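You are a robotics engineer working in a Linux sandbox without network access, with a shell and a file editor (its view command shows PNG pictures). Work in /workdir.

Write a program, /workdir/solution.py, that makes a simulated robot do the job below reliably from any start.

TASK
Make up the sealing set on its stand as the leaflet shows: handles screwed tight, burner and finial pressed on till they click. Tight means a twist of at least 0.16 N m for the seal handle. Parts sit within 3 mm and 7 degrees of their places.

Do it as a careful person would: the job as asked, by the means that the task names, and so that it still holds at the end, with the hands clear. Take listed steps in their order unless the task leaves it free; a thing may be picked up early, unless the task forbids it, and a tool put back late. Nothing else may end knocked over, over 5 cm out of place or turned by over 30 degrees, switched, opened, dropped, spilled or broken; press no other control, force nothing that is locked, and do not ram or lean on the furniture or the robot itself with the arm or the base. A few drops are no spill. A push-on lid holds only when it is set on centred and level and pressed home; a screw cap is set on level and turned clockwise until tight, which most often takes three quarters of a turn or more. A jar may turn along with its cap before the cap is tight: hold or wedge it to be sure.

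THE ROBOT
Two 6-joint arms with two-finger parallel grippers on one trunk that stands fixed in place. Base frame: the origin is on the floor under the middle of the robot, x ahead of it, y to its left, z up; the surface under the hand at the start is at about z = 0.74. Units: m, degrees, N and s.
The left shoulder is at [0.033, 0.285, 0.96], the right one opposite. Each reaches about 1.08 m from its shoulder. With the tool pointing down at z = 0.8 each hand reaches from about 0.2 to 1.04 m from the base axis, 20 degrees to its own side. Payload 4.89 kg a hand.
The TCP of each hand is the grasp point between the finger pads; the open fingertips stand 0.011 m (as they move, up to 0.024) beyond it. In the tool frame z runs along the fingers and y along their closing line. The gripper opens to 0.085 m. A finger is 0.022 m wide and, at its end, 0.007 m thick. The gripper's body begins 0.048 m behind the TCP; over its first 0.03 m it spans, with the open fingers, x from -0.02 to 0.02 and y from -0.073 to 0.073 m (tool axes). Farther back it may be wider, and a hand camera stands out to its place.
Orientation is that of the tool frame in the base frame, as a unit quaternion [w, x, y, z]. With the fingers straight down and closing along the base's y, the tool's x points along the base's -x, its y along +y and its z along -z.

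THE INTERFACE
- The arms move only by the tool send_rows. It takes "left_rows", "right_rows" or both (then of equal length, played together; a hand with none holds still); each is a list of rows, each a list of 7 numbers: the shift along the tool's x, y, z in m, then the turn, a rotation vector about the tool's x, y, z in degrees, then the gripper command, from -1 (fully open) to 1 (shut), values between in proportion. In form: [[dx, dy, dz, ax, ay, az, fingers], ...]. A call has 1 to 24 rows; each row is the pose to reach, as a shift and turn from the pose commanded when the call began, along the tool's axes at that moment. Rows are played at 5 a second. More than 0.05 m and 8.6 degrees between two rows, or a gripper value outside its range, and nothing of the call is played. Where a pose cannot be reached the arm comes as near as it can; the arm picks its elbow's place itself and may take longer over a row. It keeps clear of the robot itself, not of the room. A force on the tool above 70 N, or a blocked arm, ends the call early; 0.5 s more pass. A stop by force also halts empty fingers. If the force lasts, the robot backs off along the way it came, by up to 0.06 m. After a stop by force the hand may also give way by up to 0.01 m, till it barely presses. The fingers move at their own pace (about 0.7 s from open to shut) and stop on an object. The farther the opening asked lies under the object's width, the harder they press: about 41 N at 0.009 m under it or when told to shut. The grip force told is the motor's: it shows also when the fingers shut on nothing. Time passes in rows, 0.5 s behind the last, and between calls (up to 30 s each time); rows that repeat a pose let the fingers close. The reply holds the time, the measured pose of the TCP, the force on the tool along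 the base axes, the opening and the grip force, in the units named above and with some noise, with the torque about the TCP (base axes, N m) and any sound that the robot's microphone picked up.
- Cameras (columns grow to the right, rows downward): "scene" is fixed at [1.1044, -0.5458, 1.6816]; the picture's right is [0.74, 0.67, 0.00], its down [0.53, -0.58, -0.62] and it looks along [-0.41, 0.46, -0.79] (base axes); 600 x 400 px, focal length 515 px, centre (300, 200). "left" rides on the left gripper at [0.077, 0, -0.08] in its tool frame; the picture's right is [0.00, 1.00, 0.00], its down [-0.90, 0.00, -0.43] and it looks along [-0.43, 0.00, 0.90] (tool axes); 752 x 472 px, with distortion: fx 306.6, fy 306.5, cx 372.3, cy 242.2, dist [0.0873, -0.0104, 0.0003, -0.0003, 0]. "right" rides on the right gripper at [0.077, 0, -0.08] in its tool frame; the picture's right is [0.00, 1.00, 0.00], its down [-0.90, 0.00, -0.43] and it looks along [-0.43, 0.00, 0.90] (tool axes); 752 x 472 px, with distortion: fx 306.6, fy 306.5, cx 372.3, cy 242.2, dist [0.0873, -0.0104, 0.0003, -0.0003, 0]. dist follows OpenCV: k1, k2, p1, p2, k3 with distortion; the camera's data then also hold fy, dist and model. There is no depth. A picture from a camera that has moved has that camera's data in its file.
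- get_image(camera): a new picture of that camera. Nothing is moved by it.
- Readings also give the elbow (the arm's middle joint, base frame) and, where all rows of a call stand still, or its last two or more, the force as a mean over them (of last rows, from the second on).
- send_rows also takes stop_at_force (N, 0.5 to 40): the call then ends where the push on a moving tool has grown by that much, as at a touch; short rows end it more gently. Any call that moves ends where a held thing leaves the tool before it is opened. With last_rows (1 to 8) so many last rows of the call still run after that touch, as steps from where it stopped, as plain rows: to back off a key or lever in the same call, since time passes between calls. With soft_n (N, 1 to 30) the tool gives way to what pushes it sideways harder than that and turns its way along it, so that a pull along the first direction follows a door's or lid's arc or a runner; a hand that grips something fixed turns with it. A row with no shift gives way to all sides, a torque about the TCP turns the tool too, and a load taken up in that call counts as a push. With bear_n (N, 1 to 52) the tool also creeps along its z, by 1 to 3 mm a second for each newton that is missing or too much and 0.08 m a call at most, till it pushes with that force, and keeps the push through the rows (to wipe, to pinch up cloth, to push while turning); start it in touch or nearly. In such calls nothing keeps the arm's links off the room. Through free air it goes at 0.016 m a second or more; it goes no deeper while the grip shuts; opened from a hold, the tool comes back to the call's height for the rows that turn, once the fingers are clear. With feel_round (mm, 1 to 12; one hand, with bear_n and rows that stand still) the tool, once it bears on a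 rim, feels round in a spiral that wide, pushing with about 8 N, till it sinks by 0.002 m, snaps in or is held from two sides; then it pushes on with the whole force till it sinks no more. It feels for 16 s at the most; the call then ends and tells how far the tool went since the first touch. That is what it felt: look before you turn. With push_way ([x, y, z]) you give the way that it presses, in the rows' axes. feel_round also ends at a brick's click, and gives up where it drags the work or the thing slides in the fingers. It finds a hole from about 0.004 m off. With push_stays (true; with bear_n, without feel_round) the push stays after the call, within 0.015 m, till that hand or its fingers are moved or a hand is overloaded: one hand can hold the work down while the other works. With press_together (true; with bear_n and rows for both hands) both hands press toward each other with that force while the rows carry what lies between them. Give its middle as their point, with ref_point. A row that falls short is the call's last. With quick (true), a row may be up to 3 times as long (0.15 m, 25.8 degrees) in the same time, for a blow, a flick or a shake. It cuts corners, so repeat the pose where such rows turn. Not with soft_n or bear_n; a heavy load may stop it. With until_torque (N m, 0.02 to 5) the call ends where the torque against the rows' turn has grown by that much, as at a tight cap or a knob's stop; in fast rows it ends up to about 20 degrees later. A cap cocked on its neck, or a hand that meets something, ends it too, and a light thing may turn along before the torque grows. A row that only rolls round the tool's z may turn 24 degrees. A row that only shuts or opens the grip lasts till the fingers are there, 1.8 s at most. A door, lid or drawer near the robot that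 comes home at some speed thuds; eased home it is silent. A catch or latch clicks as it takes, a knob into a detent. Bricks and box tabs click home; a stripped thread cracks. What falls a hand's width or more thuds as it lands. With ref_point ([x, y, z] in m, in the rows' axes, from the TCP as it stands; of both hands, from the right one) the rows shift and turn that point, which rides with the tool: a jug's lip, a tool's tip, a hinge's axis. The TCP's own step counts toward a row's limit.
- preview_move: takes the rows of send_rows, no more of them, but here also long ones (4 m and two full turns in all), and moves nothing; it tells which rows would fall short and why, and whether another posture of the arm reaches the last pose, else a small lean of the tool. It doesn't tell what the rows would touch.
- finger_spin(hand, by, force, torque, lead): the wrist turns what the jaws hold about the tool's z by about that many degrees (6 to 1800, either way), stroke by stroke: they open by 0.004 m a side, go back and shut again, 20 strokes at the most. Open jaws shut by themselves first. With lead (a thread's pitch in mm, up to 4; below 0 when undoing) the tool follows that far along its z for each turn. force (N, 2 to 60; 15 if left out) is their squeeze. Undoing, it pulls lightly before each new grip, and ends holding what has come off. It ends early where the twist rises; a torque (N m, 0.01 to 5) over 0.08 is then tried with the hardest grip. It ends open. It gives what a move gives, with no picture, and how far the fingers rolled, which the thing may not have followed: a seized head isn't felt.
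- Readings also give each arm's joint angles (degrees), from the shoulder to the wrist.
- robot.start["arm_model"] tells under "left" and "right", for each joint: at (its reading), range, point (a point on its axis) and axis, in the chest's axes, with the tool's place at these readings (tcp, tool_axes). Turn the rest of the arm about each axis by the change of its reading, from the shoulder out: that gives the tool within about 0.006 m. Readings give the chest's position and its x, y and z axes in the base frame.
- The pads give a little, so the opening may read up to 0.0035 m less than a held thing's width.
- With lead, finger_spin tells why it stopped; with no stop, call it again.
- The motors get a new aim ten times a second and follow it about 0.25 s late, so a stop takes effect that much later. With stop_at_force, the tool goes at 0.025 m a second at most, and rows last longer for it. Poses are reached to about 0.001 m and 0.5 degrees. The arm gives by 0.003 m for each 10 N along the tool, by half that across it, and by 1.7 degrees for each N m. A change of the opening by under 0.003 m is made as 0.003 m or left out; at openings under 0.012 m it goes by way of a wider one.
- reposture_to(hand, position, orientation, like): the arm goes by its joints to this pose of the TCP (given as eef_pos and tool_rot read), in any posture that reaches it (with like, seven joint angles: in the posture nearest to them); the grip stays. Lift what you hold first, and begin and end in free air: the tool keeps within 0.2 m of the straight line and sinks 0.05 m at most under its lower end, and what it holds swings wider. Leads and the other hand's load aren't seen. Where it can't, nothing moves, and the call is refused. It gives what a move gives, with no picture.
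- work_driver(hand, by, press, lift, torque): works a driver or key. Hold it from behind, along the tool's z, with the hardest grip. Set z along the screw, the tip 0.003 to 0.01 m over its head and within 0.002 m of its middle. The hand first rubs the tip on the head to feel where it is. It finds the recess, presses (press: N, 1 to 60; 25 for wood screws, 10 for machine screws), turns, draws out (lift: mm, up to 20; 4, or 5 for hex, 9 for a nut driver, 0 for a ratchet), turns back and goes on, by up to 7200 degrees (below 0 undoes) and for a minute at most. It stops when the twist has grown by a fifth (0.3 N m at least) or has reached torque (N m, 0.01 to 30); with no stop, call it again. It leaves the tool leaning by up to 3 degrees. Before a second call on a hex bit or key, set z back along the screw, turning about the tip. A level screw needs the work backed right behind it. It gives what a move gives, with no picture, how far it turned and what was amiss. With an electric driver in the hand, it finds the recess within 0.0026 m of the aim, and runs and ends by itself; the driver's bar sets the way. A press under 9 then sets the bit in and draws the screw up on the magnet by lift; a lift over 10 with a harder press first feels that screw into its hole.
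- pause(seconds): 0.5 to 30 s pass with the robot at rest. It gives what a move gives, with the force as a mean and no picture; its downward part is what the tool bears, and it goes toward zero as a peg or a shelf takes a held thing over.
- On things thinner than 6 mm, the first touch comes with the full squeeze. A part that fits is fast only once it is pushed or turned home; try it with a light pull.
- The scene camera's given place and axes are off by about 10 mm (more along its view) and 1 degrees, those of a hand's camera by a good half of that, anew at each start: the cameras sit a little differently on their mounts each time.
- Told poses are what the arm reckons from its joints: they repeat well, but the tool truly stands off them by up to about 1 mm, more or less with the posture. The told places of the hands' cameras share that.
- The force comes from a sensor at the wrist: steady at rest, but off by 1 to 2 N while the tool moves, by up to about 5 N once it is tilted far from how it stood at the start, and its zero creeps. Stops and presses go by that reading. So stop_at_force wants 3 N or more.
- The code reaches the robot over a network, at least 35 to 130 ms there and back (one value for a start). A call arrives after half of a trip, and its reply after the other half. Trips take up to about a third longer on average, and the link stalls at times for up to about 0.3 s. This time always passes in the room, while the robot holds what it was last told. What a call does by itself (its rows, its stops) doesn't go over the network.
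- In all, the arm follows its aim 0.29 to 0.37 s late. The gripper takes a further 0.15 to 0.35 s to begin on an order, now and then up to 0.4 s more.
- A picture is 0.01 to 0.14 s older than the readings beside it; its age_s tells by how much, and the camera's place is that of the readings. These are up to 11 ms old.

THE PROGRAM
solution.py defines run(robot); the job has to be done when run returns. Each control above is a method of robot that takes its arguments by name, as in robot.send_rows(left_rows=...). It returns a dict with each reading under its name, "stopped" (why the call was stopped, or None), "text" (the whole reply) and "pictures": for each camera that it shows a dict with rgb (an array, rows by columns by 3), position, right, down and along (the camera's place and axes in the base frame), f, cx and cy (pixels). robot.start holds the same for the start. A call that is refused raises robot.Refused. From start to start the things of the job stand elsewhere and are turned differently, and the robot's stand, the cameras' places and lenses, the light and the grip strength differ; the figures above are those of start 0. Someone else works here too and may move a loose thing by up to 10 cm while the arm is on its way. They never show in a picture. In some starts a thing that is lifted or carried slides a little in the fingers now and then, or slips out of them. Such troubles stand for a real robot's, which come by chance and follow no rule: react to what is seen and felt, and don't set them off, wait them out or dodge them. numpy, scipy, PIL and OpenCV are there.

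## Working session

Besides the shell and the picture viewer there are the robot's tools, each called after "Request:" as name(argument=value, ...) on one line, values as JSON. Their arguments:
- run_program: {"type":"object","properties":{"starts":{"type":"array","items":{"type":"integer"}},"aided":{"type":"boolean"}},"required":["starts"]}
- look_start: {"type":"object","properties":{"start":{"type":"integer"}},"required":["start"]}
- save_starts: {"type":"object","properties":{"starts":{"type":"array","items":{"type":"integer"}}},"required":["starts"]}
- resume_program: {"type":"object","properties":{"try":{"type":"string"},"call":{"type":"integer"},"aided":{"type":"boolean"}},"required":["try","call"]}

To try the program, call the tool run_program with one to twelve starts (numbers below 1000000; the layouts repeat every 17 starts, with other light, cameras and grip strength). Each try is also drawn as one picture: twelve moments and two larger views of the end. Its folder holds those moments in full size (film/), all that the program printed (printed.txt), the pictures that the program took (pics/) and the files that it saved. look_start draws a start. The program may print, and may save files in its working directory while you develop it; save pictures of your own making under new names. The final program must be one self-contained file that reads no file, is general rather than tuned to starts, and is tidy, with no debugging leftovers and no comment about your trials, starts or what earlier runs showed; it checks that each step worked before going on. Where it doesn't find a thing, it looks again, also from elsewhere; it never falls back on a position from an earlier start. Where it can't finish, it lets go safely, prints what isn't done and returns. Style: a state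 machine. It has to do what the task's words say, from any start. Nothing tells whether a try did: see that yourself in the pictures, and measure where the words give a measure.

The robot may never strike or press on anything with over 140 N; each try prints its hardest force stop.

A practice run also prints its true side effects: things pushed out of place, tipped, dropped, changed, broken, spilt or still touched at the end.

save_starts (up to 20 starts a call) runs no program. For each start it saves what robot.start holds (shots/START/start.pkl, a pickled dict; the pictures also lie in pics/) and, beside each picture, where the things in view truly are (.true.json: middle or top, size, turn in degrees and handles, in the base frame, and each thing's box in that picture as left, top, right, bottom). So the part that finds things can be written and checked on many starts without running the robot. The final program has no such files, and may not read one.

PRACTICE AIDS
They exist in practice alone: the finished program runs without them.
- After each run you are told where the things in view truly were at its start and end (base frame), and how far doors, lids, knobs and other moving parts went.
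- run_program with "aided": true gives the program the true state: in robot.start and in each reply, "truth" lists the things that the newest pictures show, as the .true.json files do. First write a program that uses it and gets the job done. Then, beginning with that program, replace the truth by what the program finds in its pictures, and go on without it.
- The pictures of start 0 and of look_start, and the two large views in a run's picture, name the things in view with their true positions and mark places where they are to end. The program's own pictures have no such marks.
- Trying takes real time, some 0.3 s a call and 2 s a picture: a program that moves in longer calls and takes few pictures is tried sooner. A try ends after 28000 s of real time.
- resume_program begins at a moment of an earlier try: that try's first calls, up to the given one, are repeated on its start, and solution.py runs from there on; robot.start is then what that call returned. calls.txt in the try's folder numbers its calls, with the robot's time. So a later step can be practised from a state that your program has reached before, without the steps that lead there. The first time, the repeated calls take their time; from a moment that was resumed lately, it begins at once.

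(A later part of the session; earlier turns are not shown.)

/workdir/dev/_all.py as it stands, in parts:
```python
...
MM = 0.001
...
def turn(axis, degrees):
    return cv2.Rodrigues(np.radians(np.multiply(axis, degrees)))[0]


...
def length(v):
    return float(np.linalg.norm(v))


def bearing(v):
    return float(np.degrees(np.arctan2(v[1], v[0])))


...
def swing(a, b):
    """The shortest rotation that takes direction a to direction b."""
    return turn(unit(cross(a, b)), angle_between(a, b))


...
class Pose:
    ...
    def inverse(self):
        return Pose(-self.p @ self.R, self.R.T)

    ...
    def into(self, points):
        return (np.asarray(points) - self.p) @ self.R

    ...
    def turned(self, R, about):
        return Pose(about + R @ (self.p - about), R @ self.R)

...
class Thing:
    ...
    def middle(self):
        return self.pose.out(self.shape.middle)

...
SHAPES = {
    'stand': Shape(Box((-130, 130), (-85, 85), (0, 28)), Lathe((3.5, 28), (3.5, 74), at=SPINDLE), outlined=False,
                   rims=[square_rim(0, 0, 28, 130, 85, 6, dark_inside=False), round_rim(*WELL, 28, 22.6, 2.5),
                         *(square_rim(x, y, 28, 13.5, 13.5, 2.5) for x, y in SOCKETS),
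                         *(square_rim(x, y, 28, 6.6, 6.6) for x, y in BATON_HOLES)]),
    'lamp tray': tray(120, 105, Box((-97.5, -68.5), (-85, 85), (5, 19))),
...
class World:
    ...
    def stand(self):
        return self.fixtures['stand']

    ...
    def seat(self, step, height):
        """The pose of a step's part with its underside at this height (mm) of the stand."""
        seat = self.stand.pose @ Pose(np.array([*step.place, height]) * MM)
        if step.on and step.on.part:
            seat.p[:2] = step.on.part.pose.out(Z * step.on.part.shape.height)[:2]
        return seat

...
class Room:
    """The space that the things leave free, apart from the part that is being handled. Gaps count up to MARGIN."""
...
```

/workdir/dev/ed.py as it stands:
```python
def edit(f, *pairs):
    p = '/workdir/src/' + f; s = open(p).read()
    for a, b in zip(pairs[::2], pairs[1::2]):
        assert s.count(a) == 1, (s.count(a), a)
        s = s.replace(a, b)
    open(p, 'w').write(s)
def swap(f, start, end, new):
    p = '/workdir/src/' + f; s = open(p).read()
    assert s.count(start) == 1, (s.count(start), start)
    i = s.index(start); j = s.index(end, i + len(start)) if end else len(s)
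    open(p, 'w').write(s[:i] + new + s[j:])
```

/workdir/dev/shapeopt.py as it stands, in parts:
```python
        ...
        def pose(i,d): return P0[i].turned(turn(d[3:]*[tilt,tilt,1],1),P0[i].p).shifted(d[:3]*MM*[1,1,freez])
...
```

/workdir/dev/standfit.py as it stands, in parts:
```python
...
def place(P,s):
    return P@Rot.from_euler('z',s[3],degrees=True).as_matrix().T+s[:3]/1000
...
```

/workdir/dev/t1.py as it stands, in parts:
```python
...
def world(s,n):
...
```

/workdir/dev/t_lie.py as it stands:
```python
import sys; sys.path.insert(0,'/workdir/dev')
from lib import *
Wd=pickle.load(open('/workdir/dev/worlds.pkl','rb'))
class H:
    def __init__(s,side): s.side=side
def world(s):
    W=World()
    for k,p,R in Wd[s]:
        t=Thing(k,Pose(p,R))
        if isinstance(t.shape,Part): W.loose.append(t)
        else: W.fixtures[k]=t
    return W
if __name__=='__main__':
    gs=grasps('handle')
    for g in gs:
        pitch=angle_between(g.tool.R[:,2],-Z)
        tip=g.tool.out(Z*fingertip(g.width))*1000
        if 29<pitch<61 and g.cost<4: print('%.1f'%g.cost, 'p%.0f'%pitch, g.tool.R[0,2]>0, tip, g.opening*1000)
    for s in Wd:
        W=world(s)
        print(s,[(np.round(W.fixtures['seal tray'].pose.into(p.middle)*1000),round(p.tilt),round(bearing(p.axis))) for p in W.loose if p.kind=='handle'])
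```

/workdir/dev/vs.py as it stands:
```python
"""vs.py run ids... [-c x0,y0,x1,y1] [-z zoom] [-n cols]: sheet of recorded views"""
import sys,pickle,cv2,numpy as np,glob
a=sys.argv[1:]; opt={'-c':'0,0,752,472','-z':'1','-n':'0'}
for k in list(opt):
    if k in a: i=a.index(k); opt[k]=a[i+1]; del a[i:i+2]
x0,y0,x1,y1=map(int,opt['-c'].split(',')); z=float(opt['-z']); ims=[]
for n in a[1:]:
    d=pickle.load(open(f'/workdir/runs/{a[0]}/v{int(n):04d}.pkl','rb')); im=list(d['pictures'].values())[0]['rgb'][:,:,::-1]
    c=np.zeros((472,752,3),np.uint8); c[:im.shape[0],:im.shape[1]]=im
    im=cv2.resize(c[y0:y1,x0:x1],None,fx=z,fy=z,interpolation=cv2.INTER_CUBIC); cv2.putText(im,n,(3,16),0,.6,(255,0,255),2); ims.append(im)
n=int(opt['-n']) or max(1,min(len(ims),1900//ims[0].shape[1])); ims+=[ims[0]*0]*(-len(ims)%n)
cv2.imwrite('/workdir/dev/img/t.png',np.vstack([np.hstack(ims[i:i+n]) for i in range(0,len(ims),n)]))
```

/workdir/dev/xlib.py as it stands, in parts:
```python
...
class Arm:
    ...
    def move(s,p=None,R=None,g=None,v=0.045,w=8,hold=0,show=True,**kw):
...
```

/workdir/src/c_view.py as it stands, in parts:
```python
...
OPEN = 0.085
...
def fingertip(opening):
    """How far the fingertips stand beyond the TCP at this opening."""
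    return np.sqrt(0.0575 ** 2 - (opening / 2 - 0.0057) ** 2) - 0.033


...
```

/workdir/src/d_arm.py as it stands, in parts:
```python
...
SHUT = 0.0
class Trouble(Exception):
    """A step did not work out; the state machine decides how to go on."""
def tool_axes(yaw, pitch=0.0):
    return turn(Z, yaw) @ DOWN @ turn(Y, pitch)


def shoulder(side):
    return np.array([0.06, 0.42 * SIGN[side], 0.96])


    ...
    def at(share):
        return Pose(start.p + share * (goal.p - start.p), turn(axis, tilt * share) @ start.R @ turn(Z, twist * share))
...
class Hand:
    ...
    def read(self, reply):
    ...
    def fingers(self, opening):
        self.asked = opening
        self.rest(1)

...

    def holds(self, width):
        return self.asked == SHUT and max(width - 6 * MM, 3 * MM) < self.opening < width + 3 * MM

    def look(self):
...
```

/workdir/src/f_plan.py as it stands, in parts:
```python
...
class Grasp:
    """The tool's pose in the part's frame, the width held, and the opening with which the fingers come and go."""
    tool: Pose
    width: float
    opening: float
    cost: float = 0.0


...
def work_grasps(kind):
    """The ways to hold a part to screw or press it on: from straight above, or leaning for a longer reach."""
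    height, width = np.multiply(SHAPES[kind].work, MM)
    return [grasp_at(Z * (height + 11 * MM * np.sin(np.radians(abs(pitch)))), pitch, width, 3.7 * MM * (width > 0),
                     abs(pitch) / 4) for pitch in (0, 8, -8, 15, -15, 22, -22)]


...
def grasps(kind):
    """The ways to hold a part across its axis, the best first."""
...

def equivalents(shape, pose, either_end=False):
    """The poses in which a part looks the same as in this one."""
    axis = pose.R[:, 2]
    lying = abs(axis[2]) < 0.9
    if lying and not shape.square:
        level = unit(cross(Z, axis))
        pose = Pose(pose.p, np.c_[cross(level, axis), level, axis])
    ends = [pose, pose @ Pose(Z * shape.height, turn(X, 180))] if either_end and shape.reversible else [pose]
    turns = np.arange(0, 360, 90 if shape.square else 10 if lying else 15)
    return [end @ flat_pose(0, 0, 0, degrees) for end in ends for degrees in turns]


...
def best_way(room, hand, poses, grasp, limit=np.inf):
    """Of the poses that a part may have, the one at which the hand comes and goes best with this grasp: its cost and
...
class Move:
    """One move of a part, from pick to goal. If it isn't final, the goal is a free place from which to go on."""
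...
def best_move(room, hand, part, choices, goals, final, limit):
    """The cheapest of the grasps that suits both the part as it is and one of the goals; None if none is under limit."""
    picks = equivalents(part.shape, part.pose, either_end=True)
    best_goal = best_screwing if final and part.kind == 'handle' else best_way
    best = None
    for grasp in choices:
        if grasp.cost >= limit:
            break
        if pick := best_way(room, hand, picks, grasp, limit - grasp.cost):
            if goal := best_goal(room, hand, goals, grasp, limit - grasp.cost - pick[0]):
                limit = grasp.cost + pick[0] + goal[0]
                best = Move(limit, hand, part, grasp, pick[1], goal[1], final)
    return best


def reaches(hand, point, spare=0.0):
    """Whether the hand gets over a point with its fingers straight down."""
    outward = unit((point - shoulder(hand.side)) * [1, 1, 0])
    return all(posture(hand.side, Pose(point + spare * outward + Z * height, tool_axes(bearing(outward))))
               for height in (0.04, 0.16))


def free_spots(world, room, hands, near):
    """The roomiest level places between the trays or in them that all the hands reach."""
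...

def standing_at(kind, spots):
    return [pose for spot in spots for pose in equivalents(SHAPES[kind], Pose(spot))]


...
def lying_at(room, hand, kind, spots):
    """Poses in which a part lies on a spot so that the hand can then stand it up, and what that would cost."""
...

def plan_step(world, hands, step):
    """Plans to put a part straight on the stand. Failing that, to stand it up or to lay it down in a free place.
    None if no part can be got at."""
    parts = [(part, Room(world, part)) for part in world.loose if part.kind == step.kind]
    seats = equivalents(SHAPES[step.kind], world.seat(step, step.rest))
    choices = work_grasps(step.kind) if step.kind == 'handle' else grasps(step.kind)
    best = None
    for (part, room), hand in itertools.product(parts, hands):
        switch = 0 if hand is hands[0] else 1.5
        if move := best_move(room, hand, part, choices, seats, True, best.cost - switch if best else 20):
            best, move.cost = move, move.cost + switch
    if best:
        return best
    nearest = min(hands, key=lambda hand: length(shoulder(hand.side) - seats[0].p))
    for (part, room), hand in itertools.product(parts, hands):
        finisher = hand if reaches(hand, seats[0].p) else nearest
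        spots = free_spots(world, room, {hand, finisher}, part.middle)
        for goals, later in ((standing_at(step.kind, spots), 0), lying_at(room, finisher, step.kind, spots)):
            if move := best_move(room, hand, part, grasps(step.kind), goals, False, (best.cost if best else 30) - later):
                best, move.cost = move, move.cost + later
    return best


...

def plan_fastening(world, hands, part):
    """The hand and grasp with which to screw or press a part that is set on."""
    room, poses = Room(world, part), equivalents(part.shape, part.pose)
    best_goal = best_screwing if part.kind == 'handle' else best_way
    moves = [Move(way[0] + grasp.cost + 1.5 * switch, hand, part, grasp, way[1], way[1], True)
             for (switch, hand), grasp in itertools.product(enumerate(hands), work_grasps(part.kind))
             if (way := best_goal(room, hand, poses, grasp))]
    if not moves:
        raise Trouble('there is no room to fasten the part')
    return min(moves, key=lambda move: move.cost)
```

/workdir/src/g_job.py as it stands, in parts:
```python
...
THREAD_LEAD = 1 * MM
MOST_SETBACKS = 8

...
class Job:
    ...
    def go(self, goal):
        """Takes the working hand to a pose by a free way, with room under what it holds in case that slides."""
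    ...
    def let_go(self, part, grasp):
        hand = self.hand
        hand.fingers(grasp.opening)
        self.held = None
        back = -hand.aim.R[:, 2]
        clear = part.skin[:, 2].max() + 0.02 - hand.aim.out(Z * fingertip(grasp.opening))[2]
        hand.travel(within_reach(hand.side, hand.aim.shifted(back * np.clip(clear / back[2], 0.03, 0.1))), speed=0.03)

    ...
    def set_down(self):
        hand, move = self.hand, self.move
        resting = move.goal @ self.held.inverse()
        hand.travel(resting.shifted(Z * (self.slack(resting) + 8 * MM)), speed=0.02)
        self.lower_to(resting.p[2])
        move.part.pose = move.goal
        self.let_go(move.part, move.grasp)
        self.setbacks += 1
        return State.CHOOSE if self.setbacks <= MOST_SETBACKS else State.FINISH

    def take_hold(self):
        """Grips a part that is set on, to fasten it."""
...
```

Request:
run_program(starts=[33,20,22,24])

```text
start 33: the program ran to its end; ended at 940 s after 475 calls; force stops 0; side effects: none; picture: runs/019_start33/film.png
truly, at the start (base frame, m): sealing stand middle [0.709, 0.091, 0.777], turned -170.0 degrees; seal die middle [0.828, -0.224, 0.769], turned 108.0 degrees; seal ferrule middle [0.764, -0.237, 0.751], turned 102.0 degrees; seal die middle [0.694, -0.043, 0.764], turned -129.0 degrees; seal ferrule middle [0.84, -0.04, 0.746], turned -11.0 degrees; seal die middle [0.788, -0.027, 0.764], turned 128.0 degrees; seal ferrule middle [0.729, -0.101, 0.751], turned -171.0 degrees; spirit lamp middle [0.65, 0.212, 0.764], turned -81.0 degrees; lamp snuffer middle [0.609, 0.402, 0.758], turned 102.0 degrees; ribbon spool middle [0.696, 0.366, 0.753], turned 102.0 degrees; ribbon spool middle [0.649, 0.512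, 0.748], turned 146.0 degrees; wax baton middle [0.539, 0.388, 0.79], turned 102.0 degrees; wax baton middle [0.556, 0.306, 0.79], turned 102.0 degrees; wax baton middle [0.565, 0.265, 0.79], turned 102.0 degrees; wax baton middle [0.548, 0.347, 0.79], turned 102.0 degrees; seal handle middle [0.697, -0.251, 0.779], turned 102.0 degrees
truly, at the end (base frame, m): sealing stand middle [0.709, 0.091, 0.777], turned -170.0 degrees; seal die middle [0.692, 0.042, 0.778], turned 98.0 degrees; seal ferrule middle [0.814, 0.064, 0.786], turned 135.0 degrees; seal die middle [0.814, 0.064, 0.778], turned -82.0 degrees; seal ferrule middle [0.752, 0.053, 0.786], turned -43.0 degrees; seal die middle [0.753, 0.053, 0.778], turned 98.0 degrees; seal ferrule middle [0.691, 0.042, 0.786], turned -73.0 degrees; spirit lamp middle [0.625, 0.032, 0.778], turned -117.0 degrees; lamp snuffer middle [0.626, 0.032, 0.821], turned 68.0 degrees; ribbon spool middle [0.615, 0.117, 0.776], turned 86.0 degrees; ribbon spool middle [0.615, 0.117, 0.793], turned 112.0 degrees; wax baton middle [0.758, 0.151, 0.799], turned -169.0 degrees; wax baton middle [0.799, 0.158, 0.799], turned -169.0 degrees; wax baton middle [0.717, 0.144, 0.799], turned 101.0 degrees; wax baton middle [0.675, 0.135, 0.799], turned 101.0 degrees; seal handle middle [0.753, 0.053, 0.826], turned -79.0 degrees
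die 2, GRASP: the left arm was stopped on its way
The sealing set is made up.
time 940.0 calls 475

start 20: the program ran to its end; ended at 941 s after 459 calls; force stops 0; side effects: none; picture: runs/019_start20/film.png
truly, at the start (base frame, m): sealing stand middle [0.75, -0.046, 0.777], turned 75.0 degrees; seal die middle [0.722, -0.369, 0.769], turned 82.0 degrees; seal ferrule middle [0.658, -0.353, 0.751], turned 76.0 degrees; seal die middle [0.736, -0.311, 0.769], turned 71.0 degrees; seal ferrule middle [0.672, -0.27, 0.751], turned -7.0 degrees; seal die middle [0.759, -0.267, 0.769], turned 36.0 degrees; seal ferrule middle [0.704, -0.223, 0.751], turned 144.0 degrees; spirit lamp middle [0.763, 0.158, 0.769], turned 77.0 degrees; lamp snuffer middle [0.79, 0.275, 0.758], turned 77.0 degrees; ribbon spool middle [0.845, 0.262, 0.753], turned -21.0 degrees; ribbon spool middle [0.839, 0.138, 0.753], turned 77.0 degrees; wax baton middle [0.721, 0.291, 0.79], turned 77.0 degrees; wax baton middle [0.702, 0.21, 0.79], turned 77.0 degrees; wax baton middle [0.693, 0.169, 0.79], turned 77.0 degrees; wax baton middle [0.711, 0.25, 0.79], turned 77.0 degrees; seal handle middle [0.592, -0.337, 0.779], turned 76.0 degrees
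truly, at the end (base frame, m): sealing stand middle [0.75, -0.046, 0.777], turned 75.0 degrees; seal die middle [0.714, -0.008, 0.778], turned 72.0 degrees; seal ferrule middle [0.697, -0.069, 0.786], turned 77.0 degrees; seal die middle [0.697, -0.068, 0.778], turned -18.0 degrees; seal ferrule middle [0.681, -0.129, 0.786], turned 5.0 degrees; seal die middle [0.681, -0.128, 0.778], turned -18.0 degrees; seal ferrule middle [0.714, -0.009, 0.786], turned 80.0 degrees; spirit lamp middle [0.734, 0.056, 0.778], turned 32.0 degrees; lamp snuffer middle [0.734, 0.055, 0.821], turned 62.0 degrees; ribbon spool middle [0.814, 0.027, 0.776], turned -21.0 degrees; ribbon spool middle [0.814, 0.028, 0.793], turned 77.0 degrees; wax baton middle [0.783, -0.115, 0.799], turned -105.0 degrees; wax baton middle [0.772, -0.156, 0.799], turned -16.0 degrees; wax baton middle [0.794, -0.074, 0.799], turned 75.0 degrees; wax baton middle [0.805, -0.034, 0.799], turned -15.0 degrees; seal handle middle [0.697, -0.068, 0.826], turned -110.0 degrees
die 1, CARRY: the right arm was stopped on its way
baton 2 (red), CARRY: the left arm was stopped on its way
The sealing set is made up.
time 940.5 calls 459

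start 22: the program ran to its end; ended at 830 s after 429 calls; force stops 0; side effects: none; picture: runs/019_start22/film.png
truly, at the start (base frame, m): sealing stand middle [0.807, -0.044, 0.777], turned -163.0 degrees; seal die middle [0.898, -0.337, 0.769], turned 107.0 degrees; seal ferrule middle [0.833, -0.35, 0.751], turned 101.0 degrees; seal die middle [0.886, -0.278, 0.769], turned 96.0 degrees; seal ferrule middle [0.821, -0.291, 0.751], turned 101.0 degrees; seal die middle [0.886, -0.211, 0.769], turned 105.0 degrees; seal ferrule middle [0.785, -0.225, 0.751], turned -158.0 degrees; spirit lamp middle [0.709, 0.173, 0.769], turned 101.0 degrees; lamp snuffer middle [0.686, 0.291, 0.758], turned 101.0 degrees; ribbon spool middle [0.811, 0.418, 0.748], turned -10.0 degrees; ribbon spool middle [0.786, 0.186, 0.753], turned 101.0 degrees; wax baton middle [0.616, 0.279, 0.79], turned 101.0 degrees; wax baton middle [0.632, 0.196, 0.79], turned 101.0 degrees; wax baton middle [0.64, 0.155, 0.79], turned 101.0 degrees; wax baton middle [0.624, 0.237, 0.79], turned 101.0 degrees; seal handle middle [0.766, -0.363, 0.779], turned 101.0 degrees
truly, at the end (base frame, m): sealing stand middle [0.807, -0.044, 0.777], turned -163.0 degrees; seal die middle [0.796, -0.095, 0.779], turned 107.0 degrees; seal ferrule middle [0.915, -0.058, 0.786], turned 119.0 degrees; seal die middle [0.914, -0.058, 0.778], turned 107.0 degrees; seal ferrule middle [0.884, -0.157, 0.75], turned 79.0 degrees; seal die middle [0.855, -0.076, 0.778], turned 107.0 degrees; seal ferrule middle [0.855, -0.076, 0.786], turned -156.0 degrees; spirit lamp middle [0.709, 0.173, 0.769], turned 101.0 degrees; lamp snuffer middle [0.686, 0.291, 0.758], turned 101.0 degrees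; ribbon spool middle [0.811, 0.418, 0.748], turned -10.0 degrees; ribbon spool middle [0.786, 0.186, 0.753], turned 101.0 degrees; wax baton middle [0.616, 0.279, 0.79], turned 101.0 degrees; wax baton middle [0.632, 0.196, 0.79], turned 101.0 degrees; wax baton middle [0.64, 0.155, 0.79], turned 101.0 degrees; wax baton middle [0.624, 0.237, 0.79], turned 101.0 degrees; seal handle middle [0.766, -0.363, 0.779], turned 101.0 degrees
ferrule 1, CARRY: the right arm was stopped on its way
ferrule 3, PLAN: no part can be got at
ferrule 3, PLAN: no part can be got at
ferrule 3, PLAN: no part can be got at
ferrule 3, PLAN: no part can be got at
ferrule 3, PLAN: no part can be got at
ferrule 3, PLAN: no part can be got at
ferrule 3, FIND: the part is nowhere to be seen
ferrule 3, PLAN: no part can be got at
ferrule 3, PLAN: no part can be got at
Not done: ferrule 3, handle 1, handle 2, handle 3, lamp, burner, snuffer, green spool, red spool, finial, baton 1 (red), baton 2 (red), baton 3 (green), baton 4 (blue)
time 829.6 calls 429

start 24: the program ran to its end; ended at 907 s after 437 calls; force stops 0; side effects: none; picture: runs/019_start24/film.png
truly, at the start (base frame, m): sealing stand middle [0.735, 0.039, 0.777], turned 90.0 degrees; seal die middle [0.82, -0.279, 0.769], turned 97.0 degrees; seal ferrule middle [0.754, -0.281, 0.751], turned 91.0 degrees; seal die middle [0.818, -0.219, 0.769], turned 86.0 degrees; seal ferrule middle [0.745, -0.194, 0.751], turned -91.0 degrees; seal die middle [0.817, -0.159, 0.769], turned 94.0 degrees; seal ferrule middle [0.767, -0.146, 0.751], turned -170.0 degrees; spirit lamp middle [0.719, 0.255, 0.769], turned 91.0 degrees; lamp snuffer middle [0.716, 0.375, 0.758], turned 91.0 degrees; ribbon spool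 middle [0.795, 0.324, 0.753], turned 91.0 degrees; ribbon spool middle [0.797, 0.255, 0.753], turned 91.0 degrees; wax baton middle [0.645, 0.375, 0.79], turned 91.0 degrees; wax baton middle [0.647, 0.291, 0.79], turned 91.0 degrees; wax baton middle [0.648, 0.249, 0.79], turned 91.0 degrees; wax baton middle [0.646, 0.333, 0.79], turned 91.0 degrees; seal handle middle [0.686, -0.283, 0.779], turned 91.0 degrees
truly, at the end (base frame, m): sealing stand middle [0.735, 0.039, 0.777], turned 90.0 degrees; seal die middle [0.69, 0.003, 0.778], turned 87.0 degrees; seal ferrule middle [0.689, -0.059, 0.786], turned 104.0 degrees; seal die middle [0.69, 0.065, 0.778], turned 87.0 degrees; seal ferrule middle [0.69, 0.003, 0.786], turned -131.0 degrees; seal die middle [0.69, -0.059, 0.778], turned 87.0 degrees; seal ferrule middle [0.69, 0.065, 0.786], turned 83.0 degrees; spirit lamp middle [0.691, 0.133, 0.778], turned 46.0 degrees; lamp snuffer middle [0.691, 0.133, 0.821], turned 61.0 degrees; ribbon spool middle [0.777, 0.127, 0.776], turned 76.0 degrees; ribbon spool middle [0.777, 0.127, 0.793], turned 76.0 degrees; wax baton middle [0.785, -0.061, 0.799], turned 0.0 degrees; wax baton middle [0.785, -0.019, 0.799], turned 90.0 degrees; wax baton middle [0.784, 0.023, 0.799], turned 0.0 degrees; wax baton middle [0.785, 0.064, 0.799], turned 0.0 degrees; seal handle middle [0.69, -0.059, 0.826], turned -92.0 degrees
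ferrule 3, APPROACH: there is less room for the fingers than there seemed to be
The sealing set is made up.
time 907.3 calls 437
```

```bash
cd /workdir && for r in 019_start33 019_start20 019_start22; do grep -n -B4 -A3 "stopped on its way" runs/$r/log.txt | cut -c1-420; echo; done; grep -n "left the tool\|leant" runs/019*/log.txt | cut -c1-300
```

```text
112-#57 t=107.3 send_r l 2 q p=[788.8 -25.6 838.6] F=[-0.4, 0.0, 0.4] T=[0.01, -0.06, 0.01] w=35.1/0.1
113-#58 t=110.3 send_r l 12 {'stop_at_force': 5} p=[788.2 -25.8 782.7] F=[-0.5, 0.3, 0.4] T=[-0.07, -0.06, -0.01] w=35.1/0.0
114-#59 t=111.6 send_r l 1 {} p=[788.3 -25.7 782.7] F=[-0.3, 0.9, 0.5] T=[-0.05, -0.07, 0.0] w=25.9/52.1
115-#60 t=113.1 send_r l 5 q p=[788.1 -25.6 802.5] F=[0.2, 0.9, 0.1] T=[-0.07, -0.01, -0.01] w=7.6/49.0 stopped in row 5 (left hand): the held thing left the tool; the commanded pose is now the measured one
116:!!! die 2, GRASP: the left arm was stopped on its way
117-== RECOVER [die 2] after call 60
118-#61 t=114.1 send_r l 2 {} p=[788.1 -25.6 802.5] F=[-0.1, 0.5, -0.6] T=[-0.06, -0.03, -0.03] w=7.6/51.7
119-#62 t=115.4 send_r l 1 {} p=[788.1 -25.6 802.5] F=[-0.1, 0.0, -0.4] T=[-0.01, -0.03, -0.03] w=14.3/0.1

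86-#47 t=79.3 send_r r 1 {} p=[ 722.7 -369.5  787.2] F=[0.3, 0.0, 0.9] T=[-0.05, 0.05, 0.0] w=25.9/42.6
87-#48 t=81.1 send_r r 5 q p=[ 722.6 -369.7  807.1] F=[0.7, 0.3, -1.9] T=[-0.06, 0.1, 0.0] w=25.9/43.0
88-== CARRY [die 1] after call 48
89-#49 t=82.4 send_r r 15 q p=[ 722.5 -369.4  878.4] F=[0.5, 0.3, -0.4] T=[-0.05, 0.06, -0.02] w=0.0/34.9 stopped in row 4 (right hand): the held thing left the tool; the commanded pose is now the measured one
90:!!! die 1, CARRY: the right arm was stopped on its way
91-== RECOVER [die 1] after call 49
92-#50 t=83.5 send_r r 2 {} p=[ 722.5 -369.3  878.4] F=[0.7, 0.4, -0.7] T=[-0.07, 0.09, -0.01] w=0.0/34.2
93-#51 t=84.8 send_r r 1 {} p=[ 722.5 -369.3  878.4] F=[0.5, 0.3, -0.3] T=[-0.04, 0.06, -0.02] w=8.1/0.1
--
999-#400 t=830.8 send_r l 1 {} p=[719.9 291.9 801. ] F=[0.8, -0.3, 0.4] T=[0.03, 0.12, 0.01] w=11.9/43.0
1000-#401 t=832.5 send_r l 5 q p=[719.7 291.9 820.2] F=[1.0, -0.4, -0.3] T=[0.06, 0.15, 0.0] w=11.9/42.6
1001-== CARRY [baton 2 (red)] after call 401
1002-#402 t=838.0 send_r l 22 q p=[ 780.9 -116.   867.8] F=[0.5, -0.1, 2.4] T=[-0.01, 0.13, 0.01] w=0.0/34.2 stopped in row 22 (left hand): the held thing left the tool; the commanded pose is now the measured one
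1003:!!! baton 2 (red), CARRY: the left arm was stopped on its way
1004-== RECOVER [baton 2 (red)] after call 402
1005-#403 t=839.1 send_r l 2 {} p=[ 780.9 -116.   867.8] F=[0.7, -0.3, 1.1] T=[0.05, 0.11, 0.0] w=0.0/34.1
1006-#404 t=840.4 send_r l 1 {} p=[ 780.9 -116.   868.1] F=[1.0, -0.3, 1.3] T=[0.04, 0.11, 0.0] w=8.1/0.1

177-#86 t=185.3 send_r r 1 {} p=[ 817.2 -290.   776.4] F=[-1.0, 0.3, -0.2] T=[-0.02, -0.17, 0.03] w=20.3/40.1
178-#87 t=186.9 send_r r 5 q p=[ 817.  -290.1  796.5] F=[-0.4, -0.1, -1.3] T=[0.0, -0.09, 0.03] w=20.3/40.7
179-== CARRY [ferrule 1] after call 87
180-#88 t=189.0 send_r r 8 q p=[910.3 -58.6 858.3] F=[0.2, -0.2, -0.3] T=[0.02, 0.0, 0.02] w=0.0/30.0 stopped in row 8 (right hand): the held thing left the tool; the commanded pose is now the measured one
181:!!! ferrule 1, CARRY: the right arm was stopped on its way
182-== RECOVER [ferrule 1] after call 88
183-#89 t=190.0 send_r r 2 {} p=[910.2 -58.7 858.3] F=[0.3, -0.3, -0.2] T=[0.02, 0.03, 0.03] w=0.0/29.8
184-#90 t=191.2 send_r r 1 {} p=[910.2 -58.7 858.3] F=[-0.3, -0.6, -0.2] T=[0.06, -0.06, 0.03] w=8.0/0.0

runs/019_start20/log.txt:89:#49 t=82.4 send_r r 15 q p=[ 722.5 -369.4  878.4] F=[0.5, 0.3, -0.4] T=[-0.05, 0.06, -0.02] w=0.0/34.9 stopped in row 4 (right hand): the held thing left the tool; the commanded pose is now the measured one
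runs/019_start20/log.txt:1002:#402 t=838.0 send_r l 22 q p=[ 780.9 -116.   867.8] F=[0.5, -0.1, 2.4] T=[-0.01, 0.13, 0.01] w=0.0/34.2 stopped in row 22 (left hand): the held thing left the tool; the commanded pose is now the measured one
runs/019_start22/log.txt:180:#88 t=189.0 send_r r 8 q p=[910.3 -58.6 858.3] F=[0.2, -0.2, -0.3] T=[0.02, 0.0, 0.02] w=0.0/30.0 stopped in row 8 (right hand): the held thing left the tool; the commanded pose is now the measured one
runs/019_start33/log.txt:115:#60 t=113.1 send_r l 5 q p=[788.1 -25.6 802.5] F=[0.2, 0.9, 0.1] T=[-0.07, -0.01, -0.01] w=7.6/49.0 stopped in row 5 (left hand): the held thing left the tool; the commanded pose is now the measured one
```

```bash
cd /workdir && grep -n -v "^#" runs/019_start22/log.txt | awk '/ferrule 3/{f=1} f' | head -30 | cut -c1-200; grep -n "ferrule \[" runs/019_start22/log.txt | head -4
```

```text
258:== PLAN [ferrule 3] after call 123
259:   plan_step 6.3s: None
260:!!! ferrule 3, PLAN: no part can be got at
261:== RECOVER [ferrule 3] after call 123
264:== FIND [ferrule 3] after call 125
271:   find_tray 0.1s: seal tray True [ 820.11 -290.12  740.  ] tilt 0.0 az 0 yaw 11.0
272:   refit_stand 0.0s: True [805.99 -42.97 740.43] tilt 0.0 az 0 yaw -162.8
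273:   fit_seated 0.0s: ferrule like 0.0 d=[ 0.71 -0.63 -1.75] at [25.67 46.15 38.25]
274:   settle 0.1s: handle like 0.97 d=[0.1  0.31 0.  ] tilt 0
275:   search 1.4s missing {}
276:       ferrule [ 876.92 -155.63  750.45] tilt 90.0 az -10 yaw -9.7
277:== CHOOSE [ferrule 3] after call 131
278:== PLAN [ferrule 3] after call 131
279:   plan_step 6.2s: None
280:!!! ferrule 3, PLAN: no part can be got at
281:== RECOVER [ferrule 3] after call 131
283:== FIND [ferrule 3] after call 132
290:   find_tray 0.1s: seal tray True [ 819.82 -289.97  740.  ] tilt 0.0 az 0 yaw 11.0
291:   refit_stand 0.0s: True [805.88 -42.81 740.24] tilt 0.0 az 0 yaw -162.8
292:   fit_seated 0.0s: ferrule like 0.0 d=[ 0.86 -0.58 -1.7 ] at [25.51 46.16 38.3 ]
293:   settle 0.1s: handle like 0.93 d=[-0.11  0.22  0.  ] tilt 0
294:   search 1.5s missing {}
295:       ferrule [ 888.64 -157.51  750.45] tilt 90.0 az 170 yaw 169.9
296:== CHOOSE [ferrule 3] after call 138
297:== PLAN [ferrule 3] after call 138
298:   plan_step 6.5s: None
299:!!! ferrule 3, PLAN: no part can be got at
300:== RECOVER [ferrule 3] after call 138
302:== FIND [ferrule 3] after call 139
309:   find_tray 0.1s: seal tray True [ 820.26 -290.05  740.  ] tilt 0.0 az 0 yaw 11.1
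54:       ferrule [ 831.75 -348.84  745.  ] tilt 0.0 az 0 yaw 0.0
56:       ferrule [ 820.34 -289.95  745.  ] tilt 0.0 az 0 yaw 0.0
57:       ferrule [ 784.15 -224.69  745.  ] tilt 0.0 az 0 yaw 0.0
196:       ferrule [ 888.5  -157.68  750.45] tilt 90.0 az 168 yaw 168.4
```

```bash
cd /workdir && for f in runs/01[3-9]*/log.txt; do n=$(grep -c "== GRASP" $f); s=$(grep -A1 "left the tool" $f | grep '!!!' | cut -c5-28 | tr '\n' ';'); s2=$(grep -c "slipped out" $f); echo "$(dirname $f | cut -c6-) $n $s $s2"; done; cd dev; python3 vs.py 019_start22 127 129 131 2>&1 | tail -3; cat t_mc.py
```

```text
013_start1 5  0
013_start14 4  0
014_start0 20  0
014_start1 21  0
014_start12 13 handle 3, CARRY: the rig; 0
014_start14 10  0
015_start13 20  0
015_start15 19  0
015_start2 22 die 3, GRASP: the right ; 0
015_start3 18  0
015_start5 20  0
015_start7 23  0
015_start8 22  0
015_start9 19  0
016_start21 23  0
016_start23 20  0
016_start27 11  0
016_start32 21  0
018_start116 20  0
018_start20 0  0
018_start22 0  0
018_start24 0  0
018_start26 22  0
018_start28 22  0
018_start33 0  0
018_start44 21  0
019_start20 20 die 1, CARRY: the right ;baton 2 (red), CARRY: th; 0
019_start22 6 ferrule 1, CARRY: the ri; 0
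019_start24 20  0
019_start33 21 die 2, GRASP: the left a; 0
"""planner on parts dropped at random places: t_mc.py seed count [kind]"""
from t_lie import *
rng=np.random.default_rng(int(sys.argv[1])); out=[]
def staged(s,k):
    W=world(s)
    for st in W.steps[:k]:
        p=next(p for p in W.loose if p.kind==st.kind); W.loose.remove(p); p.pose=W.seat(st,st.home); st.part=p; st.done=True
    return W
for it in range(int(sys.argv[2])):
    s=rng.choice(list(Wd)); k=rng.choice([i for i,st in enumerate(leaflet_steps()) if len(sys.argv)<4 or sys.argv[3] in st.kind]); W=staged(s,k); st=W.steps[k]
    same=[p for p in W.loose if p.kind==st.kind]; p=same[0]; W.loose=[o for o in W.loose if o is not p]
    for o in same[1:]: o.kind='other'
    src=p.middle; room=Room(W)
    for _ in range(200):
        u=rng.uniform(); at=src*u+(1-u)*W.seat(st,0).p+rng.normal(0,.04,3); at[2]=W.floor(at[None])[0]
        R=resting_poses(st.kind,rng.uniform()<(0.97 if p.shape.height>40 else .7)); p.pose=R[rng.integers(len(R))].shifted(at)
        sk=p.skin
        if np.ptp(W.floor(sk))<1e-4 and all(o.distance(sk).min()>-.0003 for o in W.things() if length(o.middle-p.middle)<o.shape.size+p.shape.size): break
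    W.loose.append(p); hands=[H('right'),H('left')]; row=[]; t0=time.time(); tilt=p.tilt
    high=room.cloud[room.cloud[:,2]>at[2]+.002]; near=cKDTree(high[:,:2]).query(p.skin[:,:2])[0].min()
    first=(s,k,p.pose)
    for n in range(5):
        m=plan_step(W,hands,st)
        if m is None: row.append('FAIL'); break
        if m.hand is not hands[0]: hands.reverse()
        row.append(f"{m.hand.side[0]}{m.cost:.0f}p{angle_between(m.grasp.tool.R[:,2],-Z):.0f}")
        p.pose=m.goal
        if m.final: break
    else: row.append('LOOP')
    print(s,st.kind,'tilt %.0f floor %.0f near %.0f'%(tilt,(at[2]-TABLE_Z)*1000,near*1000),*row,'%.0fs'%(time.time()-t0),flush=True)
```

```bash
cd /workdir && grep -v "^#" runs/019_start20/log.txt | awk '/!!! baton 2/{f=1} f' | head -24 | cut -c1-220; echo; grep -v "^#" runs/019_start20/log.txt | awk '/!!! die 1/{f=1} f' | grep -v settle | head -16 | cut -c1-220; cat dev/t_lie.py; cat dev/vs.py
```

```text
!!! baton 2 (red), CARRY: the left arm was stopped on its way
== RECOVER [baton 2 (red)] after call 402
== FIND [baton 2 (red)] after call 405
   find_tray 0.1s: seal tray True [ 672.63 -295.86  740.  ] tilt 0.0 az 0 yaw -13.7
   refit_stand 0.0s: True [750.54 -46.1  739.82] tilt 0.0 az 0 yaw 74.6
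   fit_seated 0.0s: red baton like 0.91 d=[-0.42 -0.18  0.89] at [-58.29 -49.64  14.89]
   search 0.0s missing {}
== CHOOSE [baton 2 (red)] after call 412
== CHECK [baton 2 (red)] after call 412
   fit_seated 0.0s: red baton like 0.93 d=[-0.25 -0.06 -0.08] at [-58.41 -49.41  14.81]
== CHOOSE [baton 2 (red)] after call 413
== PLAN [baton 3 (green)] after call 413
   plan_step 0.4s: right cost 0.7 pitch 0 tip [ 0.  0. 32.] open 21.0 final True pick [692.82 167.55 745.  ] tilt 0.0 az 0 yaw 77.1 goal [794.51 -74.77 753.82] tilt 0.0 az 0 yaw 74.6
== APPROACH [baton 3 (green)] after call 413
   settle 0.0s: green baton like 0.94 d=[-0.2  -0.38  0.  ] tilt 0
   settle 0.0s: blue baton like 0.96 d=[0.08 0.41 0.  ] tilt 0
   settle 0.0s: green baton like 0.95 d=[-0.03 -0.    0.  ] tilt 0
== GRASP [baton 3 (green)] after call 415
== CARRY [baton 3 (green)] after call 419
   fit_held 0.0s: d=[-0.04 -0.22 -2.43] turn=[ 0.26 -0.07 -0.03] sup=(0.8795129060745239, 83)
   refit_stand 0.0s: True [750.55 -46.22 739.69] tilt 0.0 az 0 yaw 74.7
== INSERT [baton 3 (green)] after call 421
   lower_to 0.0s: short 15.6 slid -2.4
   is_caught 0.0s: False

!!! die 1, CARRY: the right arm was stopped on its way
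== RECOVER [die 1] after call 49
== FIND [die 1] after call 51
   find_tray 0.1s: seal tray True [ 672.51 -295.54  740.  ] tilt 0.0 az 0 yaw -13.7
   search 0.4s missing {}
       die [ 726.88 -362.44  745.  ] tilt 0.0 az 0 yaw -0.1
== CHOOSE [die 1] after call 57
== PLAN [die 1] after call 57
   plan_step 3.5s: right cost 4.0 pitch 0 tip [ 0.  0. 18.] open 35.0 final True pick [ 759.42 -267.41  745.  ] tilt 0.0 az 0 yaw 36.1 goal [ 680.53 -128.6   754.  ] tilt 0.0 az 0 yaw -15.5
== APPROACH [die 1] after call 57
== GRASP [die 1] after call 59
== CARRY [die 1] after call 63
   fit_held 0.0s: d=[-0.03 -0.36 -0.43] turn=[ 0.12 -0.04 -0.19] sup=(0.8983502388000488, 128)
   refit_stand 0.0s: True [750.28 -45.93 739.9 ] tilt 0.0 az 0 yaw 74.6
== INSERT [die 1] after call 65
   lower_to 0.0s: short 13.4 slid -0.4
import sys; sys.path.insert(0,'/workdir/dev')
from lib import *
Wd=pickle.load(open('/workdir/dev/worlds.pkl','rb'))
class H:
    def __init__(s,side): s.side=side
def world(s):
    W=World()
    for k,p,R in Wd[s]:
        t=Thing(k,Pose(p,R))
        if isinstance(t.shape,Part): W.loose.append(t)
        else: W.fixtures[k]=t
    return W
if __name__=='__main__':
    gs=grasps('handle')
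    for g in gs:
        pitch=angle_between(g.tool.R[:,2],-Z)
        tip=g.tool.out(Z*fingertip(g.width))*1000
        if 29<pitch<61 and g.cost<4: print('%.1f'%g.cost, 'p%.0f'%pitch, g.tool.R[0,2]>0, tip, g.opening*1000)
    for s in Wd:
        W=world(s)
        print(s,[(np.round(W.fixtures['seal tray'].pose.into(p.middle)*1000),round(p.tilt),round(bearing(p.axis))) for p in W.loose if p.kind=='handle'])
"""vs.py run ids... [-c x0,y0,x1,y1] [-z zoom] [-n cols]: sheet of recorded views"""
import sys,pickle,cv2,numpy as np,glob
a=sys.argv[1:]; opt={'-c':'0,0,752,472','-z':'1','-n':'0'}
for k in list(opt):
    if k in a: i=a.index(k); opt[k]=a[i+1]; del a[i:i+2]
x0,y0,x1,y1=map(int,opt['-c'].split(',')); z=float(opt['-z']); ims=[]
for n in a[1:]:
    d=pickle.load(open(f'/workdir/runs/{a[0]}/v{int(n):04d}.pkl','rb')); im=list(d['pictures'].values())[0]['rgb'][:,:,::-1]
    c=np.zeros((472,752,3),np.uint8); c[:im.shape[0],:im.shape[1]]=im
    im=cv2.resize(c[y0:y1,x0:x1],None,fx=z,fy=z,interpolation=cv2.INTER_CUBIC); cv2.putText(im,n,(3,16),0,.6,(255,0,255),2); ims.append(im)
n=int(opt['-n']) or max(1,min(len(ims),1900//ims[0].shape[1])); ims+=[ims[0]*0]*(-len(ims)%n)
cv2.imwrite('/workdir/dev/img/t.png',np.vstack([np.hstack(ims[i:i+n]) for i in range(0,len(ims),n)]))
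```

View /workdir/dev/img/t.png

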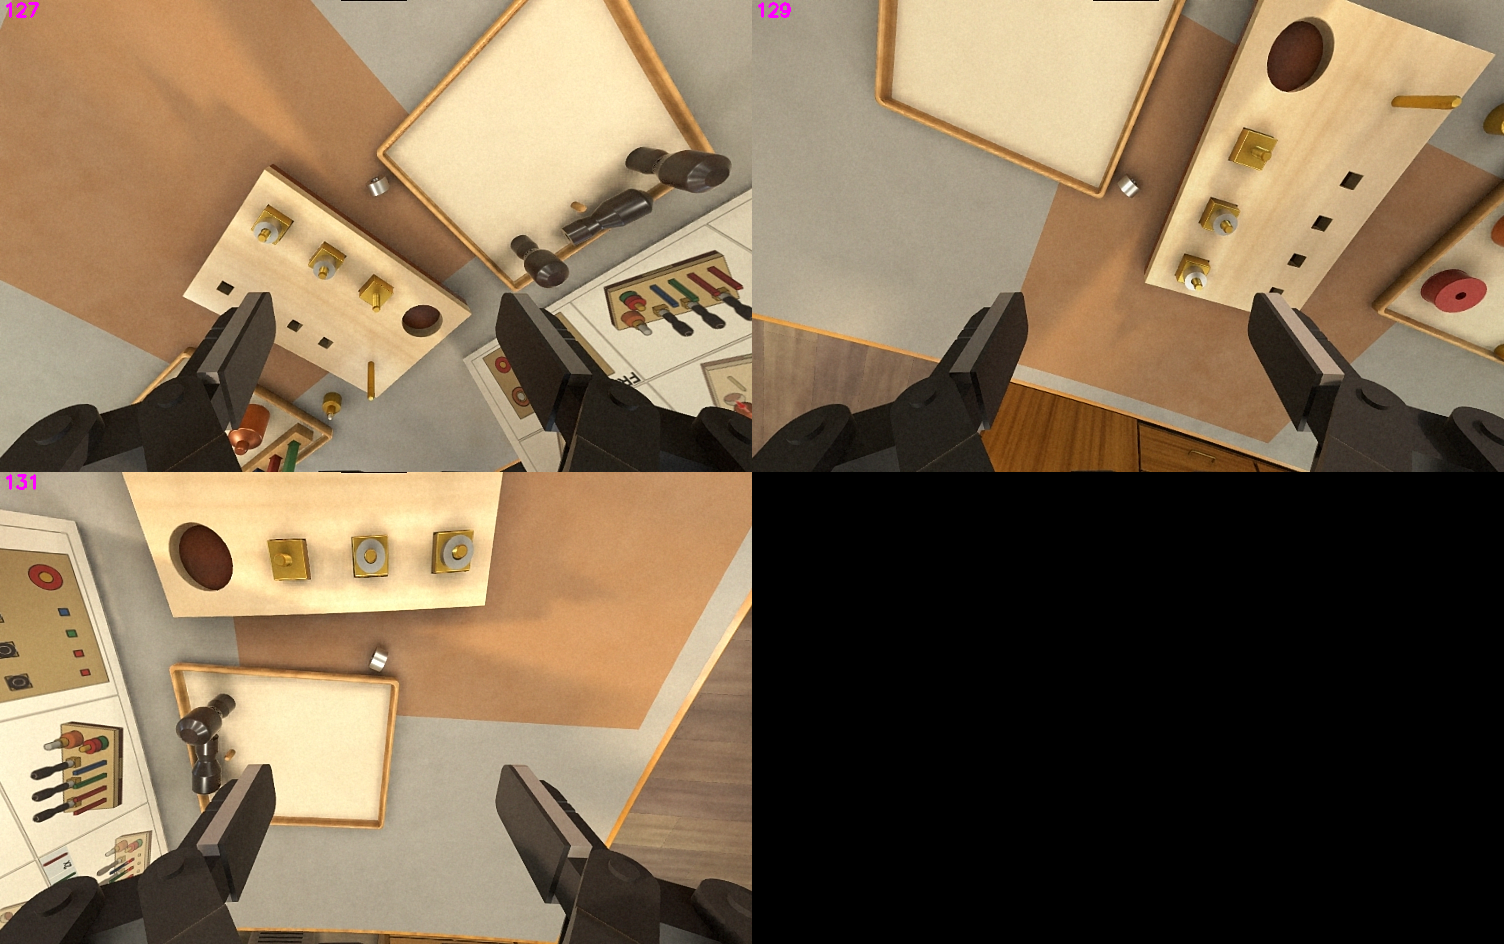

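```bash
cd /workdir
cp -r src dev/src_019 && cd dev && python3 - <<'EOF'
from ed import *
edit('f_plan.py',
'''    """The tool's pose in the part's frame, the width held, and the opening with which the fingers come and go."""
    tool: Pose
    width: float
    opening: float
    cost: float = 0.0
''','''    """The tool's pose in the part's frame, the width held, and the opening with which the fingers come and go. A part
    that is taken askew may stay up to skew wider between them."""
    tool: Pose
    width: float
    opening: float
    cost: float = 0.0
    skew: float = 0.0
''',
'''def equivalents(''','''@cache
def skew_grasps(kind):
    """The ways to take a lying part askew or by its ends, to get it away from a wall."""
    shape, found = SHAPES[kind], []
    width = (shape.high - shape.low).min()
    for degrees, across, depth in itertools.product(range(0, 360, 10), range(-6, 7, 3), (3, 6)):
        R = turn(X, degrees) @ tool_axes(0, 90)
        x, y, _ = Pose(shape.middle, R).into(shape.skin).T
        between_pads = y[np.abs(x - across * MM) < 14 * MM]
        span = np.ptp(between_pads)
        tcp = shape.middle + R @ [across * MM, between_pads.min() + span / 2, depth * MM - fingertip(span)]
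        cost = 2 * span / width + (abs(across) - depth) / 3
        if span < OPEN - 6 * MM:
            found.append(Grasp(Pose(tcp, R), width, span + 6 * MM, cost, span - width))
    return sorted(found, key=lambda grasp: grasp.cost)


def equivalents(''',
'''def standing_at(kind, spots):
    return [pose for spot in spots for pose in equivalents(SHAPES[kind], Pose(spot))]
''','''def standing_at(kind, spots, tilt=0):
    """Poses in which a part stands on a spot, or on the edge of its foot at a tilt from which it falls upright."""
    shape = SHAPES[kind]
    if tilt > 0.52 * bearing((shape.middle[2], shape.high[0])):
        return []
    on_edge = [Pose().turned(turn(Y, degrees), np.sign(degrees) * shape.high * X) for degrees in {tilt, -tilt}]
    return [pose @ tilted for spot in spots for pose in equivalents(shape, Pose(spot)) for tilted in on_edge]
''',
'''    """The cheapest of the grasps that suits both the part as it is and one of the goals; None if none is under limit."""''',
'''    """The cheapest move with a grasp that suits both the part as it is and a goal; None if none is under limit."""''')
swap('f_plan.py','def plan_step','def plan_fastening','''def free_goals(room, hand, kind, spots):
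    """The ways to put a part down for a hand to take it anew: sets of poses, each with what it costs later on."""
    return [*((standing_at(kind, spots, tilt), tilt / 6) for tilt in (0, 15, 30)), lying_at(room, hand, kind, spots)]


def plan_step(world, hands, step):
    """Plans to put a part straight on the stand. Failing that, to stand it up or to lay it down in a free place.
    None if no part can be got at."""
    parts = [(part, Room(world, part)) for part in world.loose if part.kind == step.kind]
    seats = equivalents(SHAPES[step.kind], world.seat(step, step.rest))
    choices = work_grasps(step.kind) if step.kind == 'handle' else grasps(step.kind)
    best = None
    for (part, room), hand in itertools.product(parts, hands):
        switch = 0 if hand is hands[0] else 1.5
        if move := best_move(room, hand, part, choices, seats, True, best.cost - switch if best else 20):
            best, move.cost = move, move.cost + switch
    nearest = min(hands, key=lambda hand: length(shoulder(hand.side) - seats[0].p))
    for family in (grasps, skew_grasps):
        if best:
            break
        for (part, room), hand in itertools.product(parts, hands):
            finisher = hand if reaches(hand, seats[0].p) else nearest
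            options = free_goals(room, finisher, step.kind, free_spots(world, room, {hand, finisher}, part.middle))
            for goals, later in options if family is grasps else options[-1:]:
                limit = (best.cost if best else 40) - later
                if move := best_move(room, hand, part, family(step.kind), goals, False, limit):
                    best, move.cost = move, move.cost + later
    return best


def plan_aside(world, move, held):
    """Plans to put down a part that is in the fingers."""
    room = Room(world, move.part)
    grasp = Grasp(held.inverse(), move.grasp.width, move.grasp.opening)
    spots = free_spots(world, room, [move.hand], move.hand.aim.p)
    for goals, _ in free_goals(room, move.hand, move.part.kind, spots):
        if way := best_way(room, move.hand, goals, grasp):
            return Move(way[0], move.hand, move.part, move.grasp, move.pick, way[1], False)
    raise Trouble('there is no place to put the part down')


''')
edit('d_arm.py','''    def holds(self, width):
        return self.asked == SHUT and max(width - 6 * MM, 3 * MM) < self.opening < width + 3 * MM
''','''    def holds(self, grasp):
        narrowest, widest = max(grasp.width - 6 * MM, 3 * MM), grasp.width + grasp.skew + 3 * MM
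        return self.asked == SHUT and narrowest < self.opening < widest
''')
p='/workdir/src/g_job.py'; s=open(p).read()
import re
s=re.sub(r'holds\(([a-z.]*grasp)\.width\)',r'holds(\1)',s); open(p,'w').write(s)
edit('g_job.py','''        move.part.pose = move.goal
        self.let_go(move.part, move.grasp)
        self.setbacks += 1
''','''        part.pose = move.goal
        if part.tilt < 45:
            part.pose = part.pose.turned(swing(part.axis, Z), min(part.skin, key=lambda point: point[2]))
        self.let_go(part, move.grasp)
        self.setbacks += 1
''','''        hand, move = self.hand, self.move
        resting =''','''        hand, move, part = self.hand, self.move, self.move.part
        resting =''','MOST_SETBACKS = 8','MOST_SETBACKS = 12')
s=open('t_mc.py').read()
s=s.replace("""        p.pose=m.goal
""","""        p.pose=m.goal
        row[-1]+=('S' if any(m.grasp is g for g in skew_grasps(p.kind)) else '')+'>%.0f'%p.tilt
        if p.tilt<45: p.pose = p.pose.turned(swing(p.axis, Z), min(p.skin, key=lambda point: point[2]))
""")
open('t_mc.py','w').write(s)
EOF
grep -n "holds(" ../src/g_job.py | cut -c1-110; (timeout 500 python3 t_mc.py 1 14 ferrule > o1.txt & timeout 500 python3 t_mc.py 2 14 snuffer > o2.txt; wait); cat o1.txt o2.txt
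```

```text
110:        if grasp.width and not hand.holds(grasp):
272:        if not hand.holds(move.grasp):
321:            if not hand.holds(self.move.grasp):
397:        if not hand.holds(grasp):
465:        if self.held is not None and hand.holds(move.grasp):
489:        if self.held is not None and self.hand.holds(self.move.grasp):
9 ferrule tilt 90 floor 0 near 2 r20p90S>90 r16p90>90 r16p90>90 r16p90>90 r16p90>90 LOOP 208s
2 ferrule tilt 90 floor 5 near 26 r16p60>30 r5p0>0 29s
13 ferrule tilt 90 floor 5 near 3 r21p60>30 r5p0>0 20s
3 ferrule tilt 0 floor 28 near 28 r5p0>0 2s
13 ferrule tilt 90 floor 0 near 3 l21p90S>90 l16p90>90 l16p90>90 l16p90>90 l16p90>90 LOOP 156s
5 ferrule tilt 0 floor 0 near 12 r5p0>0 2s
1 ferrule tilt 90 floor 0 near 20 r17p60>30 r5p0>0 25s
16 ferrule tilt 0 floor 0 near 14 r6p0>0 2s
15 snuffer tilt 90 floor 0 near 1 l19p45>0 8s
5 snuffer tilt 0 floor 0 near 29 r2p0>0 1s
2 snuffer tilt 90 floor 5 near 41 l15p60>15 l2p0>0 45s
7 snuffer tilt 0 floor 5 near 48 l3p0>0 17s
1 snuffer tilt 90 floor 5 near 19 l15p60>15 l2p0>0 22s
11 snuffer tilt 0 floor 5 near 14 l4p0>0 3s
16 snuffer tilt 0 floor 0 near 2 r5p0>0 4s
15 snuffer tilt 0 floor 5 near 25 r5p15>0 14s
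11 snuffer tilt 0 floor 0 near 36 r2p0>0 2s
4 snuffer tilt 0 floor 0 near 40 l3p0>0 4s
16 snuffer tilt 0 floor 28 near 10 r7p15>0 29s
1 snuffer tilt 90 floor 5 near 39 l18p45>0 6s
5 snuffer tilt 90 floor 0 near 23 l16p60>15 l2p0>0 23s
3 snuffer tilt 90 floor 5 near 25 l20p45>0 7s
```

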